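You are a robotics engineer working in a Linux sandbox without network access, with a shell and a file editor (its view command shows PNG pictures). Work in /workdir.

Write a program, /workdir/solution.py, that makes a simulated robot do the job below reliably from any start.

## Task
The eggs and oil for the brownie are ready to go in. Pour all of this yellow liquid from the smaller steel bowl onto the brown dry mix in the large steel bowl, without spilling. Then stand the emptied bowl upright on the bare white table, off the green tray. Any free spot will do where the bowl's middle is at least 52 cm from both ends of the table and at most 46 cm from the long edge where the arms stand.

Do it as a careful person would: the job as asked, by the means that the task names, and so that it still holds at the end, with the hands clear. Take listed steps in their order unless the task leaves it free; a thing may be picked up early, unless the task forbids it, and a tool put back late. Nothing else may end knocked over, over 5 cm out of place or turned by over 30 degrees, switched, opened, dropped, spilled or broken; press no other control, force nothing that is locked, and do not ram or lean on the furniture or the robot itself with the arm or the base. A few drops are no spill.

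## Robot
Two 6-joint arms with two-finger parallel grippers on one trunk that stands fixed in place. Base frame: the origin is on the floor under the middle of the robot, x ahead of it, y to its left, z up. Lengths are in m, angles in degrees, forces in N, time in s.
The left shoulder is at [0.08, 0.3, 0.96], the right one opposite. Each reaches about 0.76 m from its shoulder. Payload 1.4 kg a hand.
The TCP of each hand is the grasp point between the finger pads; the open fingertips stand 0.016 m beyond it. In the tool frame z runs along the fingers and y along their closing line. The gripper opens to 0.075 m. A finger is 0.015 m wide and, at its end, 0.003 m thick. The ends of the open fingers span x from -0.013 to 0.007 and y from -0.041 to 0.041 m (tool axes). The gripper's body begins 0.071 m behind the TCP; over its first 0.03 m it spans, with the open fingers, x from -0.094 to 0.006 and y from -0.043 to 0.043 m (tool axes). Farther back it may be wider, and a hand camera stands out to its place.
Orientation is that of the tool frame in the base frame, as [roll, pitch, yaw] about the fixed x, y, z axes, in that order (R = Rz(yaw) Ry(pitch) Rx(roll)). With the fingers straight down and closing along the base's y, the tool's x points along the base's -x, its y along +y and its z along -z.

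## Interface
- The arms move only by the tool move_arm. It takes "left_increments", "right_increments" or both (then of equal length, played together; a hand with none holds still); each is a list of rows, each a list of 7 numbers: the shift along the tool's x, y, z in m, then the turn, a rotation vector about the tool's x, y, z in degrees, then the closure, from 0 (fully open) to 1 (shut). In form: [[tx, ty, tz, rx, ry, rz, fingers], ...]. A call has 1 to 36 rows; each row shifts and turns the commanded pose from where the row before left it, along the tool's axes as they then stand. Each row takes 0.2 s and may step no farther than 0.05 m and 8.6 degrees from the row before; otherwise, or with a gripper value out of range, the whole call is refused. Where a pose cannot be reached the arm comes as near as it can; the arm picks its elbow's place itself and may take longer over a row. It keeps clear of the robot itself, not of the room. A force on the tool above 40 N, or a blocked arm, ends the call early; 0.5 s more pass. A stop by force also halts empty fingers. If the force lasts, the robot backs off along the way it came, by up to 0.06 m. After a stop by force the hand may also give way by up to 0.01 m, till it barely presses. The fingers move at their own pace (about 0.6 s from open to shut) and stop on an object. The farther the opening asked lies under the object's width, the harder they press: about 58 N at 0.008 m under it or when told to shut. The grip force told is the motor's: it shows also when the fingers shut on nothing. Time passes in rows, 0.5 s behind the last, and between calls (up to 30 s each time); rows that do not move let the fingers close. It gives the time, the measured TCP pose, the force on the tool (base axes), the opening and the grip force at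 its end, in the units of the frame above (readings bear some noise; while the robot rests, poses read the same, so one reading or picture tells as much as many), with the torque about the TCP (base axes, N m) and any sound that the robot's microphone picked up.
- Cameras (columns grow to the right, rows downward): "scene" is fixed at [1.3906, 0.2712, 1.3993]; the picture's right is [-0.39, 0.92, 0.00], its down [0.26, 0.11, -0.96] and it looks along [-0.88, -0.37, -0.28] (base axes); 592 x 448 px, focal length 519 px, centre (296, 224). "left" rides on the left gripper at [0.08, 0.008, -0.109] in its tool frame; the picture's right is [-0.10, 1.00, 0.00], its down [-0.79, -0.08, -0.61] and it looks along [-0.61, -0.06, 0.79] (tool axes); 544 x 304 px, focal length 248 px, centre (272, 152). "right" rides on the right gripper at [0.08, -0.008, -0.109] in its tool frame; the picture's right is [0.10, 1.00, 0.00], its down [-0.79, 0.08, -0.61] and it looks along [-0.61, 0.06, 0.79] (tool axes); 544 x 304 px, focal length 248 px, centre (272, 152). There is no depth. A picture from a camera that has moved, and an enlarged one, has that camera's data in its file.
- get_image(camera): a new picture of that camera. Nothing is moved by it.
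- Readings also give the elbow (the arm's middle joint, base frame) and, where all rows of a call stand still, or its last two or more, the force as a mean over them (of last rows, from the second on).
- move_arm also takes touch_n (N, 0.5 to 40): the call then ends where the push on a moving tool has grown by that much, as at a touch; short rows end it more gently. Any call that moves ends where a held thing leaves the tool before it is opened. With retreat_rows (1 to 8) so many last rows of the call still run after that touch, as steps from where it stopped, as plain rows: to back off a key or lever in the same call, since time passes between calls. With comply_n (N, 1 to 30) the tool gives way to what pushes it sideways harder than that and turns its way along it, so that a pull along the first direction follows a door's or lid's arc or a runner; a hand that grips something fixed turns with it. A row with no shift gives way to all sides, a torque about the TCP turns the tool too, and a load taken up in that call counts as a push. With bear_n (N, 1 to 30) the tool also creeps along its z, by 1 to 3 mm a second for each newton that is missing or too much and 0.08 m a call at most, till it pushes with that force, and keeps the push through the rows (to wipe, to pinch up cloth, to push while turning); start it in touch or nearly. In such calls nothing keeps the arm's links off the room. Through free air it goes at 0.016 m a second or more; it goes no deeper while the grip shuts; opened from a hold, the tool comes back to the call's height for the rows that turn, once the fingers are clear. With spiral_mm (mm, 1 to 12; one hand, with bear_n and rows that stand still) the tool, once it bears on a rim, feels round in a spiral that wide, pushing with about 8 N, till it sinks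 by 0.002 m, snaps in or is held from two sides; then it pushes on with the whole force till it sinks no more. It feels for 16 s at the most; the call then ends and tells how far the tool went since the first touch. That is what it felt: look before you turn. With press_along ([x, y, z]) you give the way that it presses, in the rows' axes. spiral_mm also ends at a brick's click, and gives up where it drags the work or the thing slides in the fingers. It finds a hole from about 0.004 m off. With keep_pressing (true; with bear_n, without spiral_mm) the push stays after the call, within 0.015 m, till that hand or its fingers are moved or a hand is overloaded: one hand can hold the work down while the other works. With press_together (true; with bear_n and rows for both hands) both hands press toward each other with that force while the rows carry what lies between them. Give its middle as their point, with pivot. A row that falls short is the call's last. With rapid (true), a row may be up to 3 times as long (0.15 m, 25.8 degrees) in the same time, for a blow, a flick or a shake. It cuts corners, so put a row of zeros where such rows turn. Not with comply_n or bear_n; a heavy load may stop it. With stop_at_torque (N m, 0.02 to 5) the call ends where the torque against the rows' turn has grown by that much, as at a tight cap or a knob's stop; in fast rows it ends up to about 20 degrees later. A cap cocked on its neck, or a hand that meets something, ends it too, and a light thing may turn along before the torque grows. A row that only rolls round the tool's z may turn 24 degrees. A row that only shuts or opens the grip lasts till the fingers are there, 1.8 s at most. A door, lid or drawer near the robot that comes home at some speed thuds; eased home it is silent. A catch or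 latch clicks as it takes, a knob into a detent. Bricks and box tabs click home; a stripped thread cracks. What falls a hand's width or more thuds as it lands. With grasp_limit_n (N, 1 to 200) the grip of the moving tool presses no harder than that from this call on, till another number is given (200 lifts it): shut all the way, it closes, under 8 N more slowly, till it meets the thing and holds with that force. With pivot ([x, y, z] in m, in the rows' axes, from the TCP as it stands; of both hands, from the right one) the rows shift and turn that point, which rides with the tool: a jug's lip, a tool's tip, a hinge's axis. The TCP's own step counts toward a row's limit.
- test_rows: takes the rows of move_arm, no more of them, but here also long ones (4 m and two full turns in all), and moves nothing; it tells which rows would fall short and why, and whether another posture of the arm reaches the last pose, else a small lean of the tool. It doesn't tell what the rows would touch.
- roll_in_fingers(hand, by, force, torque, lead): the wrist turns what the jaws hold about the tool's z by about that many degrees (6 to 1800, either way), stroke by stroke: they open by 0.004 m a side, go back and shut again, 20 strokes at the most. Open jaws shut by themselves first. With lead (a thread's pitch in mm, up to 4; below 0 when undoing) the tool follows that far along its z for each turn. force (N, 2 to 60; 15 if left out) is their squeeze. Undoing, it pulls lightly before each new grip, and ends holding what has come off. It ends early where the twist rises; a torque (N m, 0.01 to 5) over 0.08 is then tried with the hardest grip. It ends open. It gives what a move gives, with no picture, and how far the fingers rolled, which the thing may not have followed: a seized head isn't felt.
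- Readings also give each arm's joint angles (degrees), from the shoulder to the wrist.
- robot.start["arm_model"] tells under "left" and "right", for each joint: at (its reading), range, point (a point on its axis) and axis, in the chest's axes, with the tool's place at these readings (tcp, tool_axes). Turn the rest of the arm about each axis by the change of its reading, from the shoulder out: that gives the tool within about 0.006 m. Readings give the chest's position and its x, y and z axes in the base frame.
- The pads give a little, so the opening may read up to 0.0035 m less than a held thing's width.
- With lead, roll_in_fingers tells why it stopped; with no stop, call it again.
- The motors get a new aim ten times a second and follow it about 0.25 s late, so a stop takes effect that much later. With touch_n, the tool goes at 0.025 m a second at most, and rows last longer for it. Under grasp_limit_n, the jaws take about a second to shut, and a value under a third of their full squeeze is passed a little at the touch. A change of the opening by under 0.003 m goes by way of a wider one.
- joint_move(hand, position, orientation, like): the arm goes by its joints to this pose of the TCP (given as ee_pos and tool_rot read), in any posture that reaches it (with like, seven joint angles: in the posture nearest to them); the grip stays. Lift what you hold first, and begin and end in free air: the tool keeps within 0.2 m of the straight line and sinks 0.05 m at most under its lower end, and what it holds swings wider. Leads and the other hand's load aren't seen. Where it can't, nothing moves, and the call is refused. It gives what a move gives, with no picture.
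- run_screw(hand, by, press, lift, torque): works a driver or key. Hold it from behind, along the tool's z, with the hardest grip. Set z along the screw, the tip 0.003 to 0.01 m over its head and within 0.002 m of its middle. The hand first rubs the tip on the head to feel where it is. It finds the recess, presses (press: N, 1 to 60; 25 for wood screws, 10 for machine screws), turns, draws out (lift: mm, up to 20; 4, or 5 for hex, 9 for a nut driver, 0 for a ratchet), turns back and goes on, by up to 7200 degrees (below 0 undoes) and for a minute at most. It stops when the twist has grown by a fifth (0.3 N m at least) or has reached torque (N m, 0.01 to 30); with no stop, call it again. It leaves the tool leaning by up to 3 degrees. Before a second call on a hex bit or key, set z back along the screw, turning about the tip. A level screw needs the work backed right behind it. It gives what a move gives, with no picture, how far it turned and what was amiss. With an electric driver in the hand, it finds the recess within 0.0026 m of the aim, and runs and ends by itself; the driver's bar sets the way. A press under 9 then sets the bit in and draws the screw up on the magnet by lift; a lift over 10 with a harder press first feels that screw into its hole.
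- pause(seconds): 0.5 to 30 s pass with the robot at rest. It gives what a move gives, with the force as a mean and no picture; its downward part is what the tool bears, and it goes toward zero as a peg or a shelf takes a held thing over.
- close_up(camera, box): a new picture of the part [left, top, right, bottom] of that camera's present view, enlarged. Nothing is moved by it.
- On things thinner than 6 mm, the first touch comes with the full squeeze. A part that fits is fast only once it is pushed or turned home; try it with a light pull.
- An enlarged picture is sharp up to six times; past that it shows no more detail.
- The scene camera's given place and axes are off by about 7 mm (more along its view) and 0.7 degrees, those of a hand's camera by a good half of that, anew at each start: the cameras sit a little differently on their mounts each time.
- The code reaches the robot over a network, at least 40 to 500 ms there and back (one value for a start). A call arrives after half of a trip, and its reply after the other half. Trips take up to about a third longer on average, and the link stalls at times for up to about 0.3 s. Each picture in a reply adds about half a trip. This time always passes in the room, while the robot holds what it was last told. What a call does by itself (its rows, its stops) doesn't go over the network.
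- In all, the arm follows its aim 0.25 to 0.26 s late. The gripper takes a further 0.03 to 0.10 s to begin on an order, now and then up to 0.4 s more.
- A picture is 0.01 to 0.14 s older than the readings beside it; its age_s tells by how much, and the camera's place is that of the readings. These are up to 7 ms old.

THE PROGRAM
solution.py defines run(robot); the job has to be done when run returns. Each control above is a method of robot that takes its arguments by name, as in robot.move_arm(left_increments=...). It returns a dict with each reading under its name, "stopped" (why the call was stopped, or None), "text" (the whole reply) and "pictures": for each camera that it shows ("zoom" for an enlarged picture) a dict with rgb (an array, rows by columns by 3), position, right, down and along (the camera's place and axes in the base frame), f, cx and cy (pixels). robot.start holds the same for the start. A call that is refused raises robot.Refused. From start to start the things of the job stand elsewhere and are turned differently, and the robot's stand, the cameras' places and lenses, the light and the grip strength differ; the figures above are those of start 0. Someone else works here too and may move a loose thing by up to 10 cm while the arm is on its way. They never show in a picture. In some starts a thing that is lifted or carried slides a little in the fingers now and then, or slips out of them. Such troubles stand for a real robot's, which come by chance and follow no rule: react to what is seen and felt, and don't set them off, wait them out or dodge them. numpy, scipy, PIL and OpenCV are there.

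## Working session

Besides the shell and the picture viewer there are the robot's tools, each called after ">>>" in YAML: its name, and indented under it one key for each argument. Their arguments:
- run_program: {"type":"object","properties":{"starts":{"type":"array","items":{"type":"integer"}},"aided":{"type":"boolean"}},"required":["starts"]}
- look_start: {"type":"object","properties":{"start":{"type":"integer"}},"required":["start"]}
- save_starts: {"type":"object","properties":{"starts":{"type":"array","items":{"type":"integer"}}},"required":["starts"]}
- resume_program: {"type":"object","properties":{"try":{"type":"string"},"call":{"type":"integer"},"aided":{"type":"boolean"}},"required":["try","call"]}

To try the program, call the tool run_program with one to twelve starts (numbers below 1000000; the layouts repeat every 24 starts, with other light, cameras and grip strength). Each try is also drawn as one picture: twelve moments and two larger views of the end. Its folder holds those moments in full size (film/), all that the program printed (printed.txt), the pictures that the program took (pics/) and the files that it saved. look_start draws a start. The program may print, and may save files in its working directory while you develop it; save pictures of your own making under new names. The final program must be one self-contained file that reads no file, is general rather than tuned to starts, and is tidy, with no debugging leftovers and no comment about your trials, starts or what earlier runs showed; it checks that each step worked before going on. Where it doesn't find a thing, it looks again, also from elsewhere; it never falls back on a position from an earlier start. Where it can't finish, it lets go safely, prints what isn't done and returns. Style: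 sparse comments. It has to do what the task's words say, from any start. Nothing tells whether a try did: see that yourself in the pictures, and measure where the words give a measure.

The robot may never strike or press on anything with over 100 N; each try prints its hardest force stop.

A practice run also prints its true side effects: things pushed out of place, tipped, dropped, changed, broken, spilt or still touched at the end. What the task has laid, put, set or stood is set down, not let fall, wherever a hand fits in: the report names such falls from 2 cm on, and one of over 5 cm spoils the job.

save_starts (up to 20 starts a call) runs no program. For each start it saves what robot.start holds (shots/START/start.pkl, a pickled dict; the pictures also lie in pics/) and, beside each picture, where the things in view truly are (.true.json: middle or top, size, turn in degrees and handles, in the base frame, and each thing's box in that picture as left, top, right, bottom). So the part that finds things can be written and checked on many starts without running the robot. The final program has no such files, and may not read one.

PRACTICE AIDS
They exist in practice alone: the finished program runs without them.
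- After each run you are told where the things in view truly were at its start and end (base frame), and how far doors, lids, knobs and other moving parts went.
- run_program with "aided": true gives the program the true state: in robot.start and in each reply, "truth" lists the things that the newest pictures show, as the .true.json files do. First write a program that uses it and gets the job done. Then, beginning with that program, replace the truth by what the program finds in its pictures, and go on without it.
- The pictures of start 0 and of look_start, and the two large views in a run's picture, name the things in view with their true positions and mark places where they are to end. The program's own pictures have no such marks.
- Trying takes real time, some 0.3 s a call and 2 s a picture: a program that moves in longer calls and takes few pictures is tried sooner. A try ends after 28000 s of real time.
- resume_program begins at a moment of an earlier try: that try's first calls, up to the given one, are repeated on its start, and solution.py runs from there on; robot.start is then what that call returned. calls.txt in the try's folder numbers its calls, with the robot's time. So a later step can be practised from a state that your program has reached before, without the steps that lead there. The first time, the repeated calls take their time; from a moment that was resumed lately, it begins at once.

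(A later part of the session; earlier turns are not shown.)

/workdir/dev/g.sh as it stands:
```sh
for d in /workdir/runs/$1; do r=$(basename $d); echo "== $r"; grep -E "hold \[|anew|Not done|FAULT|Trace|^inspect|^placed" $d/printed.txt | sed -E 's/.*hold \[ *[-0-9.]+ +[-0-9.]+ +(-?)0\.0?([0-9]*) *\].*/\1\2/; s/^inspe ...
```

```bash
cd /workdir/dev; bash g.sh '020*'; cat p6_job.py
```

```text
== 020_start103
GRASP -32 -36 -34 -34 -33 -32 -32 -32 -32 -32 -33 -33 -34 placed [ 0.45  -0.23   0.991] 0.604 0.967 0.009
== 020_start80
GRASP -37 -34 -22 <the bowl has slid in the fingers.> -22 -24 GRASP -36 -32 -31 -32 -33 -32 -19 <the bowl has slid in the fingers.> -19 -2 -23 -25 GRASP -33 -32 -33 -34 -35 -33 -32 -34 -34 -35 -35 -36 -38 placed [ 0.416 -0.358  0.991] 0.445 0.839 0.017
== 020_start83
GRASP -25 -2 -2 -21 -22 -22 -21 -19 -2 -21 -21 -19 -22 placed [0.453 0.172 0.991] 1.634 0.859 0.033
== 020_start87
GRASP -33 -32 -3 -31 -34 FAULT(the held thing left ) <the bowl slipped.> GRASP -36 -32 -32 -29 -29 -3 -39 -39 -39 -41 FAULT out of reach True <the right arm stopped early (out of > -32 -38 -36 -42 -41 -4 <the bowl doesn't come to stand.> GRASP -37 -36 -12 <the bowl has slid in the fingers.> -12 -13 -14 -13 <the bowl doesn't come to stand.> GRASP -37 -37 -38 -21 <the bowl has slid in the fingers.> -21 -23 -22 -24 <the bowl doesn't come to stand.> GRASP -38 -36 -36 -19 <the bowl has slid in the fingers.> -19 -18 -18 -19 <the bowl doesn't come to stand.> GRASP -38 -38 -36 -37 -37 FAULT out of reach True -33 FAULT out of reach True <the right arm stopped early (out of > -33 -39 -4 -45 -48 -47 <the bowl doesn't come to stand.> GRASP -37 -34 -35 -36 -37 -25 -26 -27 placed [0.407 0.236 0.989] 0.132 0.811 0.039
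== 020_start88
GRASP -41 -39 <the hand no longer bears the bowl.> -06 -12 GRASP -39 -37 -36 -36 -37 -37 -35 -42 -46 -38 <the way is out of reach.> -37 -39 -37 -39 -38 GRASP -38 -36 -35 -35 -27 <the way is out of reach.> -26 -26 -26 GRASP -39 -36 -36 -35 -35 <the way is out of reach.> -35 -34 -37 GRASP -38 -37 -33 -32 -33 <the way is out of reach.> -34 -33 -34 GRASP -4 -37 -37 -37 -36 <the way is out of reach.> -37 -36 -4 GRASP -36 -32 -33 -33 -34 FAULT out of reach True <the right arm stopped early (out of > -34 -33 -3 -36 -36 -37 <the bowl doesn't come to stand.> GRASP -33 -31 -31 -3 -31 -31 -28 -3 placed [0.398 0.233 0.993] 1.24 0.874 0.014
== 020_start89
GRASP -31 -27 -27 -28 -27 -28 -37 -41 -41 -38 -27 -28 -28 placed [ 0.446 -0.215  0.99 ] 0.454 0.835 0.022
== 020_start90
GRASP -33 -29 -29 -31 -32 -33 <the way is out of reach.> -33 -32 -32 GRASP -34 -3 -32 -32 -32 -34 <the way is out of reach.> -34 -31 -34 GRASP -32 -29 -3 -3 -3 -3 <the way is out of reach.> -3 -29 -29 GRASP -35 -33 -3 -26 -27 FAULT(the held thing left ) <the bowl slipped.> GRASP -3 <the bowl slipped.> 06 <the bowl slipped.> 06 FAULT(the arm was blocked;) <the right arm stopped early (stopped> 06 06 FAULT(the arm was blocked;) <the right arm stopped early (stopped> 06 06 FAULT(the arm was blocked;) <the right arm stopped early (stopped> 06 06 06 FAULT(the arm was blocked;) <the right arm stopped early (stopped> 06 06 06 FAULT(the arm was blocked;) <the right arm stopped early (stopped> 06 06 06 FAULT(the arm was blocked;) <the right arm stopped early (stopped> 06 06 06 FAULT(the arm was blocked;) 06 06 06 FAULT(the arm was blocked;) 06 06 06 FAULT(the arm was blocked;) Not done: the liquid isn't poured, because the right arm stopped early (stopped in row 3 (right hand): the arm was blocked; the commanded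 pose is now the measured one).
== 020_start93
GRASP -31 -29 -29 -29 -3 -33 -33 -33 -33 -34 -31 -31 -31 placed [ 0.437 -0.383  0.99 ] 0.518 0.885 0.009
== 020_start98
GRASP -31 -3 -31 -31 -31 -32 -37 -37 -37 -38 -38 -31 -32 placed [ 0.448 -0.31   0.989] 0.996 0.895 0.021
# ---------------------------------------------------------------- the job

FULL_WEIGHT, EMPTY_WEIGHT = 5.7, 2.3
MOVED, SLID, NEAR = 0.012, 0.012, 0.06
SLIPPED = shift([0.02, 0, 0.036])  # from the grasp to a hold by the fingertips
ATTEMPTS, REGRASPS = 12, 4


def aloft(arm):
    """A gap function that keeps an arm on its own side, and high or behind the table."""
    def gap(q):
        centres, radii = arm.balls(q)
        x, y, z = np.moveaxis(centres, -1, 0)
        return (np.minimum(np.maximum(z - TABLE_Z - 0.23, 0.25 - x), arm.sign * y - 0.03) - radii).min(-1)
    return gap


def yellow_share(view, T):
    """The share of the small bowl's lower inside that shows yellow, or NaN if it can't be seen."""
    points = np.vstack([k * r * circle(24) - d * Z for d, r in SMALL.profile[-2:] for k in (0.3, 0.6, 0.9)])
    eye = (inv(T) @ view.pose)[:3, 3]
    crossing = points + (eye - points) * (points[:, 2:] / (points[:, 2:] - eye[2]))
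    rgb = sample(view.rgb, view.project(carry(T, points)))
    seen = (eye[2] > 0) & (norm(crossing) < SMALL.radius - 2 * SMALL.flange) & np.isfinite(rgb[:, 0])
    seen &= unmasked(carry(inv(view.pose) @ T, points), view) > 0
    return is_yellow(rgb[seen]).mean() if seen.sum() > 20 else np.nan


class Job:
    def __init__(self, robot):
        self.robot = robot
        self.arms = [Arm(robot, "right"), Arm(robot, "left")]
        self.arm, self.watcher = self.arms
        self.scene = self.eye = self.table = self.small = self.large = self.home = None
        self.grasp = self.hold = None  # the tool in the held bowl's frame, as meant and as seen
        self.poured = self.at_bowl = False
        self.shunned, self.regrasps = [], 0

    def bowls(self):
        return [(SMALL, self.small), (LARGE, self.large)]

    def weight(self):
        return EMPTY_WEIGHT if self.poured else FULL_WEIGHT

    def away(self):
        return unit((self.small - self.large)[:3, 3] * [1, 1, 0])

    def zoom(self):
        uv = self.scene.project(np.vstack([ring(*item) for item in self.bowls()]))
        size = np.array(self.scene.rgb.shape[1::-1])
        low = np.clip(uv.min(0) - 35, 0, size - 100)
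        high = np.clip(uv.max(0) + 35, low + 100, size)
        reply = self.robot.close_up(camera="scene", box=[*low.tolist(), *high.tolist()])
        return View(reply["pictures"]["zoom"], self.scene.pose)

    def rise(self):
        for arm in self.arms:
            lift = TABLE_Z + 0.12 - arm.command[2, 3]
            if lift > 0.02:
                arm.follow(arm.line(shift([-0.02, 0, lift]) @ arm.command))
            arm.closure = 1.0
            arm.follow([REST], 0.17)

    def find_bowls(self):
        """Finds both bowls in the scene camera and from both hands. Gives the hands' views."""
        def best(views, bowl):
            return max((seek([view], bowl, standing(bowl, (0.58, 0)), ANYWHERE) for view in views),
                       key=lambda found: found[1])

        views, found = [], False
        for aside in (0.0, 0.0, 0.15, -0.15):
            if not found:
                self.scene = View(self.robot.get_image(camera="scene")["pictures"]["scene"])
                (self.small, _), (self.large, sure) = (best([self.scene] + views, bowl) for bowl in (SMALL, LARGE))
            DBG.say("scene", self.small[:3, 3], _, self.large[:3, 3], sure)  # DBG
            guess, rims = self.small, [(ring(*item), 1) for item in self.bowls()]
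            views = []
            for arm in self.arms:
                outermost = max((arm.sign * points[:, 1]).max() for points, _ in rims)
                zone = np.array([0.47, arm.sign * min(outermost + 0.11, 0.42), TABLE_Z])
                groups = rims + [(np.r_[zone + 0.17 * circle(10), zone + 0.08 * circle(10)], 3)]
                gap = aloft(arm)
                arm.travel(arm.viewpoint(groups, zone + [0, arm.sign * aside, 0.45], gap), gap)
                views.append(arm.look())
            if sure < 0.6:
                self.large = best(views, LARGE)[0]
            self.large = standing(LARGE, self.large[:2, 3])
            for view in views:
                aim(view, [(LARGE, self.large)])
            self.small = standing(SMALL, best(views, SMALL)[0][:2, 3])
            cameras = [(view, view.nominal, HAND_DOUBT) for view in views]
            cameras.append((self.zoom(), self.scene.nominal, SCENE_DOUBT))
            for view, _, doubt in cameras:
                aim(view, self.bowls(), 1.5 * doubt)
            self.small, self.large = adjust(cameras, [(*item, STANDING_DOUBT) for item in self.bowls()])
            self.scene.pose = cameras[2][0].pose
            scores = np.array([[view.score(*item) for view, _, _ in cameras] for item in self.bowls()])
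            DBG.say("found", self.small[:3, 3], self.large[:3, 3], scores.ravel())  # DBG
            found = np.median(scores, 1).min() > 0.45
            if found and norm((self.small - guess)[:3, 3]) < 0.08:
                return views
        raise Trouble("the two steel bowls weren't found")

    def sweep(self, arm, view):
        """Swings the arm outward about its base alone, so that the view's correction holds for the new views."""
        postures = arm.q + arm.sign * np.arange(0, 150, 5)[:, None] * np.eye(6)[0]
        end = np.array([[x, arm.sign * y, TABLE_Z] for x in np.arange(0.25, 1, 0.1) for y in (0.5, 0.7, 0.9, 1.1)])
        free = np.minimum.accumulate(arm.self_gap(postures)) > 0.015
        last = (free * arm.shown(postures, end)).argmax()
        views = []
        for q in postures[[last // 2, last]]:
            arm.follow([q], 0.17)
            views.append(arm.look())
            views[-1].pose = views[-1].nominal @ inv(view.nominal) @ view.pose
        return views

    def survey(self):
        self.eye = None
        views = self.find_bowls()
        self.home = shift(0.005 * self.away()) @ self.small
        if self.placed():
            return
        for arm, view in zip(self.arms, views):
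            arm.calibrate(view)
        views += [more for arm, view in zip(self.arms, views) for more in self.sweep(arm, view)]
        DBG.survey(self, views)  # DBG
        self.table = Table(views, self.bowls())

    def find_leaning(self):
        """Tells whether the small bowl has come to lean on something, and notes how."""
        T, score = locate(self.watch(), SMALL, self.home, FALLEN)
        DBG.fit(self, "leaning", SMALL, T, self.home, score, self.watch())  # DBG
        if score < 0.55 or tilt(T) < 5:
            return False
        self.small = T
        return True

    def route(self, plan):
        """The poses that the small bowl passes."""
        stops = [plan.pick, *over(plan.arm, np.array([plan.pick, plan.spot]), self.large), plan.spot]
        if plan.pour:
            tipped = pour_pose(self.large, plan.pour, POUR_ANGLES)
            stops[2:2] = tipped[[0, 4, 8, 0]]
        return np.concatenate([stops[:1]] + [glide(A, B, 4) for A, B in zip(stops, stops[1:])])

    def post_watcher(self, plan):
        """Sets the free hand where it sees the work and is out of its way."""
        arm, watcher = self.arm, self.watcher
        route = self.route(plan)
        tools = np.concatenate([route @ plan.grasp, route[[0, -1]] @ plan.grasp @ INSPECT])
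        swept = cKDTree(np.vstack([*arm.balls(arm.posture(tools)[0])[0], *carry(route, 0.07 * circle(8))]))

        def gap(q):
            centres, radii = watcher.balls(q)
            return np.minimum(aloft(watcher)(q), (swept.query(centres)[0] - radii).min(-1) - 0.08)

        groups = [(ring(LARGE, self.large), 2), (ring(SMALL, plan.pick), 2), (ring(SMALL, plan.spot), 1),
                  (ring(SMALL, route[::2]).reshape(-1, 3), 3)]
        near = (self.large[:3, 3] + plan.pick[:3, 3]) / 2 + 0.45 * Z
        watcher.travel(watcher.viewpoint(groups, near, gap), aloft(watcher))
        view = watcher.look()
        aim(view, self.bowls())
        adjust([(view, view.nominal, HAND_DOUBT)], [(*item, KNOWN_DOUBT) for item in self.bowls()])
        self.eye = view.pose
        DBG.say("watcher", *[view.score(*item) for item in self.bowls()], np.array([watcher.shown(watcher.q, g) for g, _ in groups]))  # DBG
        if min(view.score(*item) for item in self.bowls()) < 0.3:
            raise Upset("a bowl is no longer where it stood")

    def watch(self):
        return [self.watcher.look(self.eye), self.zoom()]

    def refresh(self):
        """Finds the standing bowls again. Gives how far they lie from where they were thought to be."""
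        views, moved = self.watch(), 0.0
        found = []
        for bowl, T in self.bowls():
            new, score = locate(views, bowl, T, NEARBY)
            DBG.fit(self, "refresh", bowl, new, T, score, views)  # DBG
            if score < 0.3:
                raise Upset("a bowl is no longer where it stood")
            found.append(frame(T[:3, :3], new[:3, 3]))
            moved = max(moved, norm((new - T)[:3, 3]))
        if moved > MOVED:
            self.small, self.large = found
        return moved

    def gap(self, q):
        """The room round the empty working hand."""
        (centres, radii), (others, other_radii) = self.arm.balls(q, AJAR), self.watcher.balls(self.watcher.q)
        apart = np.minimum((norm(centres[..., None, :] - others) - other_radii).min(-1) - 0.02,
                           bowl_gap(centres + self.arm.drift, SMALL, self.small))
        return np.minimum(arm_gap(self.arm, q, self.table, self.large), (apart - radii).min(-1))

    def confirm(self):
        if self.refresh() > MOVED:
            raise Upset("a bowl was moved")

    def approach(self, plan):
        arm, target = self.arm, plan.pick @ plan.grasp
        self.small, self.home = plan.pick, frame(upright(plan.pick)[:3, :3], self.home[:3, 3])
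        arm.closure = AJAR
        arm.travel(arm.posture(target @ INSPECT)[0], self.gap)
        view = arm.look()
        self.confirm()
        aim(view, self.bowls())
        adjust([(view, view.nominal, HAND_DOUBT)], [(SMALL, self.small, KNOWN_DOUBT / 3),
                                                     (LARGE, self.large, 3 * KNOWN_DOUBT)])
        DBG.draw("inspect", [view], self.bowls())  # DBG
        if view.score(SMALL, self.small) < 0.35:
            self.shunned.append(bearing(plan.pick[:3, 0]))
            raise Upset("the hand doesn't see the rim")
        arm.calibrate(view)
        DBG.say("inspect", arm.drift, between(np.eye(4), arm.skew)[3:].round(1), *[view.score(*item) for item in self.bowls()])  # DBG
        self.at_bowl = True
        arm.follow(arm.line(target @ BACKED_OFF), 0.08)
        self.confirm()
        self.shunned.append(bearing(plan.pick[:3, 0]))
        arm.follow(arm.line(target), 0.05, trim=arm.retrim())
        arm.settle()
        self.confirm()

    def bring(self, poses, speed, weight=None):
        """Carries the held bowl through the poses."""
        path, room = self.arm.posture(poses @ self.hold)
        if room.min() < -12:
            raise Upset("the way is out of reach")
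        self.arm.follow(path, speed, weight, np.zeros(6))
        self.small = poses[-1]
        DBG.held(self, room.min())  # DBG

    def gauge(self, views=None):
        """Measures how the bowl hangs in the fingers, if a camera sees into it. Gives its pose."""
        views = views or self.watch()
        tool = self.arm.truly(self.arm.measured())
        T = tool @ inv(self.hold)
        if max(unit((inv(T) @ view.pose)[:3, 3])[2] for view in views) > 0.3:
            T, score = locate(views, SMALL, T, IN_HAND)
            DBG.fit(self, "gauge", SMALL, T, tool @ inv(self.hold), score, views)  # DBG
            hold = inv(T) @ tool
            hold = spin(2, bearing(self.hold[:3, 3]) - bearing(hold[:3, 3])) @ hold
            if score > 0.55 and segment_distance(hold[:3, 3], self.grasp[:3, 3], (SLIPPED @ self.grasp)[:3, 3]) < 0.024:
                self.hold = hold
        DBG.say("      hold", self.hold[:3, 3], self.hold[2, :3], "yellow", *[yellow_share(v, T) for v in views])  # DBG
        return tool @ inv(self.hold)

    def check_hold(self, views=None):
        self.gauge(views)
        slid = (self.hold - self.grasp)[2, 3] > SLID or tilt(self.hold @ inv(self.grasp)) > 12
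        if slid and self.regrasps < REGRASPS:
            self.regrasps += 1
            raise Upset("the bowl has slid in the fingers")

    def lift(self, plan):
        arm = self.arm
        arm.grip(1.0, 6)
        if not 0.009 < arm.reading("width") < 0.018:
            raise Upset("the fingers missed the rim")
        self.shunned.pop()
        self.grasp = self.hold = plan.grasp
        T = self.gauge()
        self.grasp = self.hold
        arm.held_width, arm.load_at = arm.reading("width"), (inv(plan.grasp) @ [0, 0, -0.06, 1])[:3]
        heights = np.array([[0.018], [0.036], [0.056], [0.078]])
        stages = shift(heights * Z + 0.014 * self.away()) @ glide(plan.pick, upright(plan.pick), len(heights))
        self.bring(glide(T, shift(0.002 * Z) @ T, 1), 0.04, 0.6 * self.weight())
        for stage in stages:
            self.bring(glide(self.small, stage, 3), 0.04, np.full(3, self.weight()))
            if (arm.measured() - arm.tool())[2, 3] > 0.016:
                raise Slip("the hand no longer bears the bowl")
            self.check_hold()
        self.bring(glide(self.small, over(arm, self.small, self.large)), 0.07)

    def track_large(self):
        views = self.watch()
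        self.check_hold(views)
        T, score = locate(views, LARGE, self.large, NEARBY)
        DBG.fit(self, "track", LARGE, T, self.large, score, views)  # DBG
        if score < 0.3:
            raise Upset("the large bowl is no longer where it stood")
        if norm((T - self.large)[:2, 3]) > MOVED:
            self.large = standing(LARGE, T[:2, 3])

    def pour(self, pour):
        def tip(angles, speed):
            weights = np.minimum(np.interp(angles, [40, 80], [FULL_WEIGHT, EMPTY_WEIGHT]), self.arm.load)
            self.bring(pour_pose(self.large, pour, angles), speed, weights)

        self.track_large()
        self.bring(glide(self.small, pour_pose(self.large, pour, POUR_ANGLES)[0]), 0.06)
        self.track_large()
        if DBG.dry: return  # DBG
        for _ in range(3):
            tip(POUR_ANGLES[:3], 0.04)
            self.gauge()
            tip(POUR_ANGLES[3:6], 0.03)
            self.gauge()
            tip(POUR_ANGLES[6:], 0.05)
            for _ in range(4):
                self.arm.grip(1.0, 8)
            tip(POUR_ANGLES[::-1], 0.14)
            views = self.watch()
            T = self.gauge(views)
            if not any(yellow_share(view, T) > 0.25 for view in views):
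                self.poured = True
                return
        raise Trouble("liquid stays in the small bowl")

    def set_down(self, spot):
        offset = (self.small - spot)[:3, 3]
        if norm(offset[:2]) > NEAR:
            self.bring(glide(self.small, over(self.arm, spot, self.large)), 0.14 if self.poured else 0.07)
            self.gauge()
        if norm(offset) > 0.07:
            self.bring(glide(self.small, shift(0.05 * Z) @ spot), 0.07)
            self.gauge()
        for _ in range(3):
            self.bring(glide(self.small, shift(0.004 * Z) @ spot), 0.04)
            self.bring(glide(self.small, shift(-0.004 * Z) @ spot), 0.03, 0.0)
            T = self.gauge()
            if T[2, 3] < spot[2, 3] + 0.012 and tilt(T) < 7:
                self.small, self.hold = spot, None
                return
        if spot is self.home:
            self.hold = None
        raise Upset("the bowl doesn't come to stand")

    def let_go(self):
        arm = self.arm
        self.hold, self.at_bowl, arm.held_width = None, False, 0.0
        arm.grip(AJAR, 5)
        here = arm.truly(arm.tool())
        back = here @ BACKED_OFF
        up = shift(0.06 * Z + 0.03 * unit(arm.base - back[:3, 3])) @ back
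        arm.follow(arm.posture(np.r_[glide(here, back), glide(back, up)])[0], 0.08, 0.0, np.zeros(6))

    def withdraw(self):
        """Stands a bowl that is still held where it came from, and takes the hand away."""
        arm = self.arm
        if self.hold is not None and arm.held_width:
            self.gauge()
            self.small = arm.truly(arm.tool()) @ inv(self.hold)
            if norm((self.small - self.home)[:2, 3]) > NEAR:
                self.bring(glide(self.small, raised(self.small, self.large)), 0.06, arm.load or self.weight())
            self.set_down(self.home)
        if self.at_bowl:
            self.let_go()
        if arm.closure < 1:
            arm.travel(REST, self.gap)
            arm.closure = 1.0

    def placed(self):
        return self.poured and tilt(self.small) < 5 and spot_room(self.table, self.large, self.small[:3, 3]) > -0.012

    def attempt(self):
        if self.eye is None or not self.find_leaning():
            self.survey()
        if self.placed():
            return
        plan = make_plan(self.arms, self.table, self.small, self.large, not self.poured, self.shunned)
        self.arm, self.watcher = sorted(self.arms, key=lambda arm: arm is not plan.arm)
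        self.post_watcher(plan)
        self.approach(plan)
        self.lift(plan)
        if plan.pour:
            self.pour(plan.pour)
        spot = plan.spot
        if spot_room(self.table, self.large, spot[:3, 3]) < 0:
            _, spot = Planner(self.arm, self.hold, self.table, self.large).spot()
        self.set_down(spot)
        self.withdraw()
        self.small, score = locate(self.watch(), SMALL, spot, IN_HAND)
        DBG.say("placed", self.small[:3, 3], tilt(self.small), score, spot_room(self.table, self.large, self.small[:3, 3]))  # DBG
        if DBG.dry: return  # DBG
        if score < 0.4 or not self.placed():
            raise Upset("the bowl isn't seen standing on the free spot")

    def work(self):
        """Gives None when the job is done, else what kept it from being done."""
        for _ in range(ATTEMPTS):
            try:
                if self.scene is None:
                    self.rise()
                self.withdraw()
                return self.attempt()
            except Trouble as trouble:
                last = trouble
            if not isinstance(last, Upset):
                break
            if isinstance(last, Slip):
                self.hold = SLIPPED @ self.grasp
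            print(f"Taking the job up anew: {last}.")
        for _ in range(3):
            with suppress(Trouble):
                self.withdraw()
        return last


def run(robot):
    robot = DBG.wrap(robot)  # DBG
    job = Job(robot)
    job.work = DBG.guard(job.work)  # DBG
    trouble = job.work()
    if trouble:
        undone = "the emptied bowl isn't stood on the table" if job.poured else "the liquid isn't poured"
        print(f"Not done: {undone}, because {trouble}.")
    DBG.save()  # DBG
```

```bash
cd /workdir/dev; cat p1_geom.py p4_arm.py
```

```text
"""Pours the liquid from the small steel bowl onto the dry mix and stands that bowl on the table."""
from collections import namedtuple
from contextlib import suppress
from copy import copy

import cv2
import numpy as np
from scipy import ndimage
from scipy.optimize import least_squares
from scipy.spatial import cKDTree
from scipy.spatial.transform import Rotation

X, Y, Z = np.eye(3)
inv = np.linalg.inv

TABLE_Z, TABLE_LENGTH, TABLE_WIDTH = 0.9, 1.85, 0.8
END_DISTANCE, EDGE_DISTANCE = 0.52, 0.46
TRAY_FLOOR, TRAY_HEIGHT, THING_HEIGHT = 0.004, 0.03, 0.08

# A bowl's frame lies in the middle of its flange ring, z up. The profile is (depth below it, radius).
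Bowl = namedtuple("Bowl", "radius flange height profile")
SMALL = Bowl(0.1046, 0.0049, 0.090,
             ((0.0, 0.1095), (0.008, 0.099), (0.03, 0.091), (0.06, 0.078), (0.08, 0.066), (0.09, 0.05)))
LARGE = Bowl(0.1345, 0.0055, 0.113,
             ((0.0, 0.14), (0.008, 0.129), (0.04, 0.118), (0.075, 0.102), (0.1, 0.086), (0.113, 0.065)))
FLANGE_HALF_HEIGHT = 0.002

# Doubts are standard deviations of a pose: three in metres, three in degrees.
SCENE_DOUBT = np.array([0.008] * 3 + [0.6] * 3)
HAND_DOUBT = np.array([0.008] * 3 + [3.0] * 3)
STANDING_DOUBT = np.array([0.03, 0.03, 0.0005, 0.1, 0.1, 0.01])
KNOWN_DOUBT = np.array([0.001] * 3 + [0.1] * 3)
# Spans bound a search for a pose, in the same units.
ANYWHERE = np.array([0.3, 0.55, 0.024, 0.5, 0.5, 0.01])
NEARBY = np.array([0.13, 0.13, 0.006, 1.5, 1.5, 0.01])
IN_HAND = np.array([0.035, 0.035, 0.035, 12, 12, 12])
FALLEN = np.array([0.07, 0.07, 0.025, 32, 32, 0.01])


class Trouble(Exception):
    """A step can't be carried out."""


class Upset(Trouble):
    """Something has changed, and the job has to be taken up anew."""


class Slip(Upset):
    """The grip has given way."""


# ---------------------------------------------------------------- geometry

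def norm(v):
    return np.linalg.norm(v, axis=-1)


def unit(v):
    return v / np.maximum(norm(v), 1e-12)[..., None]


def frame(R=np.eye(3), p=(0, 0, 0)):
    R, p = np.asarray(R, float), np.asarray(p, float)
    T = np.zeros(np.broadcast_shapes(R.shape[:-2], p.shape[:-1]) + (4, 4))
    T[..., :3, :3], T[..., :3, 3], T[..., 3, 3] = R, p, 1
    return T


def shift(p):
    return frame(p=p)


def spin(axis, degrees, p=(0, 0, 0)):
    a = np.radians(degrees)
    R = np.zeros(np.shape(a) + (3, 3))
    i, j = (axis + 1) % 3, (axis + 2) % 3
    R[..., axis, axis] = 1
    R[..., i, i] = R[..., j, j] = np.cos(a)
    R[..., j, i], R[..., i, j] = np.sin(a), -np.sin(a)
    return frame(R, p)


def step(x):
    """The frame of a shift and a rotation vector in degrees."""
    x = np.asarray(x, float)
    return frame(Rotation.from_rotvec(x[..., 3:], degrees=True).as_matrix(), x[..., :3])


def between(A, B):
    D = inv(A) @ B
    return np.concatenate([D[..., :3, 3], Rotation.from_matrix(D[..., :3, :3]).as_rotvec(degrees=True)], -1)


def glide(A, B, n=8):
    return A @ step(np.linspace(0, 1, n + 1)[1:, None] * between(A, B))


def nudge(T, x):
    """T shifted along, and turned on the spot about, the base's axes."""
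    S = step(x)
    return frame(S[..., :3, :3] @ T[..., :3, :3], T[..., :3, 3] + S[..., :3, 3])


def carry(T, points):
    return points @ np.swapaxes(T[..., :3, :3], -1, -2) + T[..., None, :3, 3]


def circle(n):
    a = np.arange(n) * 2 * np.pi / n
    return np.stack([np.cos(a), np.sin(a), 0 * a], -1)


def tilt(T):
    return np.degrees(np.arccos(np.clip(T[..., 2, 2], -1, 1)))


def bearing(v):
    return np.degrees(np.arctan2(v[..., 1], v[..., 0]))


def upright(T):
    return spin(2, bearing(T[..., :3, 0] + np.cross(T[..., :3, 1], Z)), T[..., :3, 3])


def wrap(degrees):
    return (degrees + 180) % 360 - 180


def segment_distance(p, a, b):
    u = np.clip(np.sum((p - a) * (b - a), -1) / np.sum((b - a) ** 2, -1), 0, 1)
    return norm(p - a - u[..., None] * (b - a))


# ---------------------------------------------------------------- arms

# Joints: base yaw, shoulder, elbow, wrist pitch, wrist yaw, roll.
LOWER, UPPER = np.array([[-148, -88, 26, -88, -88, -118], [148, 118, 175, 88, 88, 118]])
WRIST_BEND = 132  # of pitch and yaw together, beyond which the hand nears the forearm
STIFFNESS = np.array([80, 80, 80, 10, 10, 10])  # N m a radian
FRICTION = np.array([0.25, 0.4, 0.45, 0.35, 0.3, 0.2])  # degrees that a moving joint trails
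SHOULDER, UPPER_ARM, FOREARM, WRIST = 0.02, 0.264, np.array([0.245, 0, 0.06]), 0.074
TOOL = spin(1, 90, [0.1663, 0, -0.044])
REST = np.array([0, -38, 92, 75, 0, 0.0])
OPENING = 0.075
CAMERA_BOX = np.array([[0.087, 0, -0.118]])


def hand_balls(closure):
    """Balls (x, y, z, radius) in the tool frame that cover the gripper and its camera."""
    half = OPENING * (1 - closure) / 2
    finger = [(-0.003, 0.002, 0.006, 0.012), (-0.02, 0.004, -0.028, 0.022),
              (-0.015, 0.015, -0.06, 0.025), (-0.07, 0.015, -0.06, 0.025)]
    return np.array([(x, side * (half + y), z, r) for x, y, z, r in finger for side in (-1, 1)]
                    + [(-0.044, 0, -0.1, 0.055), (-0.044, 0, -0.166, 0.055), (0.04, 0, -0.112, 0.015),
                       (*CAMERA_BOX[0], 0.022)])


def joint_room(q):
    """Degrees left to the joints' limits, and to postures with the wrist over the base's axis."""
    upper, fore, hand = np.moveaxis(np.radians(np.cumsum(q[..., 1:4] - [0, 90, 0], -1)), -1, 0)
    out = (SHOULDER + UPPER_ARM * np.sin(upper) + FOREARM[0] * np.cos(fore) + FOREARM[2] * np.sin(fore)
           + WRIST * np.cos(hand))
    return np.minimum.reduce([np.minimum(q - LOWER, UPPER - q).min(-1), 400 * (out - 0.045),
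                              WRIST_BEND - abs(q[..., 3]) - abs(q[..., 4])])


class Arm:
    def __init__(self, robot, side):
        self.robot, self.side, self.sign = robot, side, 1 if side == "left" else -1
        points = np.array(robot.start["arm_model"][side]["point"]) + robot.start["chest position"]
        self.base = np.array([*points[0, :2], points[1, 2]])
        self.reply = robot.start
        self.command = self.measured()
        self.camera = View(robot.start["pictures"][side])
        self.mount = inv(self.command) @ self.camera.nominal
        self.q = self.solve(self.command)[0]
        self.closure = self.held_width = self.load = 0.0
        self.load_at, self.trim = np.zeros(3), np.zeros(6)
        self.drift, self.skew = np.zeros(3), np.eye(4)

    def reading(self, name):
        return self.reply[f"{self.side}_{name}"]

    def measured(self):
        return frame(Rotation.from_euler("xyz", self.reading("tool_rot"), degrees=True).as_matrix(),
                     self.reading("ee_pos"))

    def links(self, q):
        parts = [spin(2, q[..., 0], self.base), spin(1, q[..., 1], SHOULDER * X),
                 spin(1, q[..., 2] - 90, UPPER_ARM * Z), spin(1, q[..., 3], FOREARM),
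                 spin(2, q[..., 4], WRIST * X), spin(0, q[..., 5]), TOOL]
        for k in range(1, 7):
            parts[k] = parts[k - 1] @ parts[k]
        return parts

    def tool(self, q=None):
        return self.links(self.q if q is None else q)[6]

    def solve(self, T):
        """Joint angles for tool poses, and the room left to the arm's limits, in degrees."""
        wrist = T @ inv(TOOL)
        w = wrist[..., :3, 3] - self.base
        yaw = bearing(w)
        M = spin(2, -yaw) @ wrist
        pitch = np.arctan2(-M[..., 2, 0], M[..., 0, 0])
        u, v = norm(w[..., :2]) - SHOULDER - WRIST * np.cos(pitch), w[..., 2] + WRIST * np.sin(pitch)
        d, a, b = np.hypot(u, v), UPPER_ARM, norm(FOREARM)
        upper = np.pi / 2 - np.arctan2(v, u) - np.arccos(np.clip((a * a + d * d - b * b) / (2 * a * d), -1, 1))
        fore = (np.arccos(np.clip((b * b + d * d - a * a) / (2 * b * d), -1, 1)) - np.arctan2(v, u)
                + np.arctan2(FOREARM[2], FOREARM[0]))
        q = np.degrees(np.stack([np.radians(yaw), upper, fore - upper + np.pi / 2, pitch - fore,
                                 np.arcsin(np.clip(M[..., 1, 0], -1, 1)),
                                 np.arctan2(-M[..., 1, 2], M[..., 1, 1])], -1))
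        return q, np.minimum(joint_room(q), 500 * (a + b - d))

    def posture(self, T):
        """Like solve, for the poses that the tool is truly to have."""
        return self.solve(shift(-self.drift) @ T @ inv(self.skew))

    def truly(self, T):
        return shift(self.drift) @ T @ self.skew

    def look(self, pose=None):
        return View(self.robot.get_image(camera=self.side)["pictures"][self.side], pose)

    def calibrate(self, view):
        """Learns from a corrected view how the true tool lies to the one that is read."""
        read, true = view.nominal @ inv(self.mount), view.pose @ inv(self.mount)
        self.drift, self.skew = (true - read)[:3, 3], frame(read[:3, :3].T @ true[:3, :3])

    def balls(self, q, closure=1.0):
        """Centres and radii of balls that cover the hand and the forearm."""
        links, hand = self.links(q), hand_balls(closure)
        forearm = carry(links[2], np.linspace(0, 1, 5)[:, None] * FOREARM)
        return np.concatenate([carry(links[6], hand[:, :3]), forearm], -2), np.r_[hand[:, 3], [0.05] * 5]

    def self_gap(self, q):
        """The gap between the camera and its own arm, or between the arm and the trunk's post."""
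        links = self.links(q)
        box = carry(links[6], CAMERA_BOX)[..., 0, :]
        shoulder, elbow, wrist = (links[k][..., :3, 3] for k in (1, 2, 3))
        own = np.minimum(segment_distance(box, shoulder, elbow), segment_distance(box, elbow, wrist)) - 0.06
        centres, radii = self.balls(q, 0.0)
        return np.minimum(own, (norm(centres[..., :2]) - radii).min(-1) - 0.04)

    def sag(self, q):
        """How far each joint yields, in degrees, to one newton of load."""
        links = self.links(q)
        at = carry(links[6], self.load_at[None])[..., 0, :]
        torque = [np.sum(np.cross(at - T[..., :3, 3], -Z) * T[..., :3, axis], -1)
                  for T, axis in zip(links, (2, 1, 1, 1, 2, 0))]
        return np.degrees(np.stack(torque, -1) / STIFFNESS)

    def lag(self):
        return self.q - self.solve(self.measured())[0]

    def retrim(self):
        return np.clip(self.trim + 0.7 * self.lag(), -6, 6)

    def line(self, goal):
        return self.posture(glide(self.truly(self.tool()), goal))[0]

    def follow(self, path, speed=0.1, load=None, trim=None):
        """Moves through joint postures with soft starts and stops, leading the joints' sag and friction."""
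        path = np.vstack([self.q, np.clip(path, LOWER, UPPER)])
        knots = np.linspace(0, 1, len(path))
        load = self.load if load is None else load
        loads = np.r_[self.load, load] if np.ndim(load) else self.load + knots * (load - self.load)
        trims = self.trim + knots[:, None] * (0 if trim is None else trim - self.trim)
        states = np.c_[path, trims, loads]

        def state(u):
            return np.stack([np.interp(u, knots, column) for column in states.T], -1)

        def command(s, lead=0.0):
            q = s[:, :6] + s[:, 6:12] - s[:, 12:] * self.sag(s[:, :6]) + lead * (1 + s[:, 12:] / 7)
            return self.tool(np.clip(q, LOWER + 1, UPPER - 1))

        u = np.linspace(0, 1, 400)
        poses = command(state(u))
        d = between(poses[:-1], poses[1:])
        length = np.r_[0, np.cumsum(np.maximum(norm(d[:, :3]), norm(d[:, 3:]) / 220) + 1e-9)]
        rows = max(2, int(np.ceil(length[-1] / (0.2 * speed) * 1.35)))
        calls = -(-rows // (10 if loads.any() else 30))
        n = -(-rows // calls)
        pace = np.r_[np.minimum(1, 4 * np.minimum(np.arange(n) + 0.5, n - 0.5 - np.arange(n)) / n), 0]
        for k in range(calls):
            s = state(np.interp((k + np.cumsum(pace) / pace.sum()) / calls * length[-1], length, u))
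            lead = FRICTION * np.tanh(np.diff(s[:, :6], axis=0, prepend=[self.q]) / 0.1)
            self.q, self.trim, self.load = s[-1, :6], s[-1, 6:12], s[-1, 12]
            self.send(command(s, lead))

    def send(self, poses):
        rows = []
        for A, B in zip([self.command, *poses], poses):
            d = between(A, B)
            parts = np.r_[[A], glide(A, B, 1 + int(max(norm(d[:3]) / 0.049, norm(d[3:]) / 8.5)))]
            rows += [row + [self.closure] for row in between(parts[:-1], parts[1:]).tolist()]
        self.command = poses[-1]
        try:
            self.reply = self.robot.move_arm(**{f"{self.side}_increments": rows})
            fault = self.reply["stopped"] or ("out of reach" if "out of reach" in self.reply["text"] else "")
        except self.robot.Refused as refusal:
            self.reply, fault = self.robot.pause(seconds=0.5), str(refusal)
        DBG.move(self, len(rows))  # DBG
        slipped = self.held_width and abs(self.reading("width") - self.held_width) > 0.0015
        if slipped:
            self.reply = self.robot.pause(seconds=1.0)
            self.held_width = self.reading("width") if self.reading("width") > 0.001 else 0.0
        if fault:
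            # The sag under a load can pass for a blocked arm.
            off = norm(between(self.measured(), self.tool())[:3])
            harmless = not slipped and "force" not in fault and norm(self.reading("force")) < 20 and off < 0.07
            DBG.say("FAULT", fault, harmless)  # DBG
            if not harmless:
                self.resume()
            if not self.anchor():
                self.resume()
            elif harmless:
                return
        if slipped:
            raise Slip("the bowl slipped")
        if fault:
            raise Upset(f"the {self.side} arm stopped early ({fault})")

    def resume(self):
        """Takes the measured posture for the wanted one."""
        self.q, self.trim = self.solve(self.measured())[0], np.zeros(6)
        self.load = self.load if self.held_width else 0.0
        self.command = self.tool(self.q - self.load * self.sag(self.q))

    def anchor(self):
        """Makes the commanded pose a known one again. Tells whether that worked."""
        angles = Rotation.from_matrix(self.command[:3, :3]).as_euler("xyz", degrees=True)
        try:
            self.reply = self.robot.joint_move(hand=self.side, position=self.command[:3, 3].tolist(),
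                                               orientation=angles.tolist())
        except self.robot.Refused:
            self.reply = self.robot.pause(seconds=0.5)
            return False
        DBG.move(self, 0)  # DBG
        return not self.reply["stopped"]

    def settle(self):
        """Takes out what is left between the wanted and the measured posture."""
        self.follow([self.q], 0.03, trim=self.retrim())

    def grip(self, closure, rows=4):
        self.closure = closure
        self.send(np.array([self.command] * rows))

    def travel(self, goal, gap):
        """Takes the empty hand to a posture, on an arc that keeps the given gap function positive."""
        u = np.linspace(0, 1, 21)[1:, None]
        bows = np.random.default_rng(0).normal(size=(300, 1, 6)) * np.linspace(0, 30, 300)[:, None, None]
        paths = self.q + u * (goal - self.q) + 4 * u * (1 - u) * bows
        clear = np.minimum.reduce([gap(paths), self.self_gap(paths) + 0.01, joint_room(paths) / 200])
        best = (np.exp(-clear / 0.012).sum(1) + norm(bows[:, 0]) / 30).argmin()
        DBG.say("travel", self.side, clear[best].min(), clear[best, [0, -1]], bows[best, 0].round())  # DBG
        self.follow(paths[best], 0.17)

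    def shown(self, q, points):
        """The share of the points that the camera shows at the postures q."""
        return np.clip(unmasked(carry(inv(self.tool(q) @ self.mount), points), self.camera) / 0.08, 0, 1).mean(-1)

    def viewpoint(self, groups, near, gap):
        """A posture that shows the weighted groups of points past the shut fingers, from close to near."""
        middle = np.mean([points.mean(0) for points, _ in groups], 0)

        def posture(x):
            along = unit(middle + x[..., 3:6] - x[..., :3])
            right = unit(np.cross(along, Y))
            eye = frame(np.stack([right, np.cross(along, right), along], -1), x[..., :3]) @ spin(2, x[..., 6])
            return self.solve(eye @ inv(self.mount))

        def rate(x):
            q, room = posture(x)
            short = np.maximum(0, [0.003 * (8 - room), 0.03 - self.self_gap(q), 0.01 - gap(q)]).sum(0)
            return (sum(weight * self.shown(q, points) for points, weight in groups)
                    - norm((x[:, :3] - near) * [2, 2, 5]) - 60 * short)

        spread = np.array([0.07, 0.1, 0.06, 0.1, 0.1, 0, 30])
        x = np.random.default_rng(0).normal(size=(60000, 7)) * spread + [0.22, 0.8 * self.base[1], 1.35, 0, 0, 0, 0]
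        x[:, 6] = np.linspace(-180, 180, len(x))
        best, value = search(rate, x[posture(x)[1] > 3][:8000], spread / 3)
        DBG.say("viewpoint", self.side, best[:3], value, posture(best)[0].round())  # DBG
        return posture(best)[0]
```

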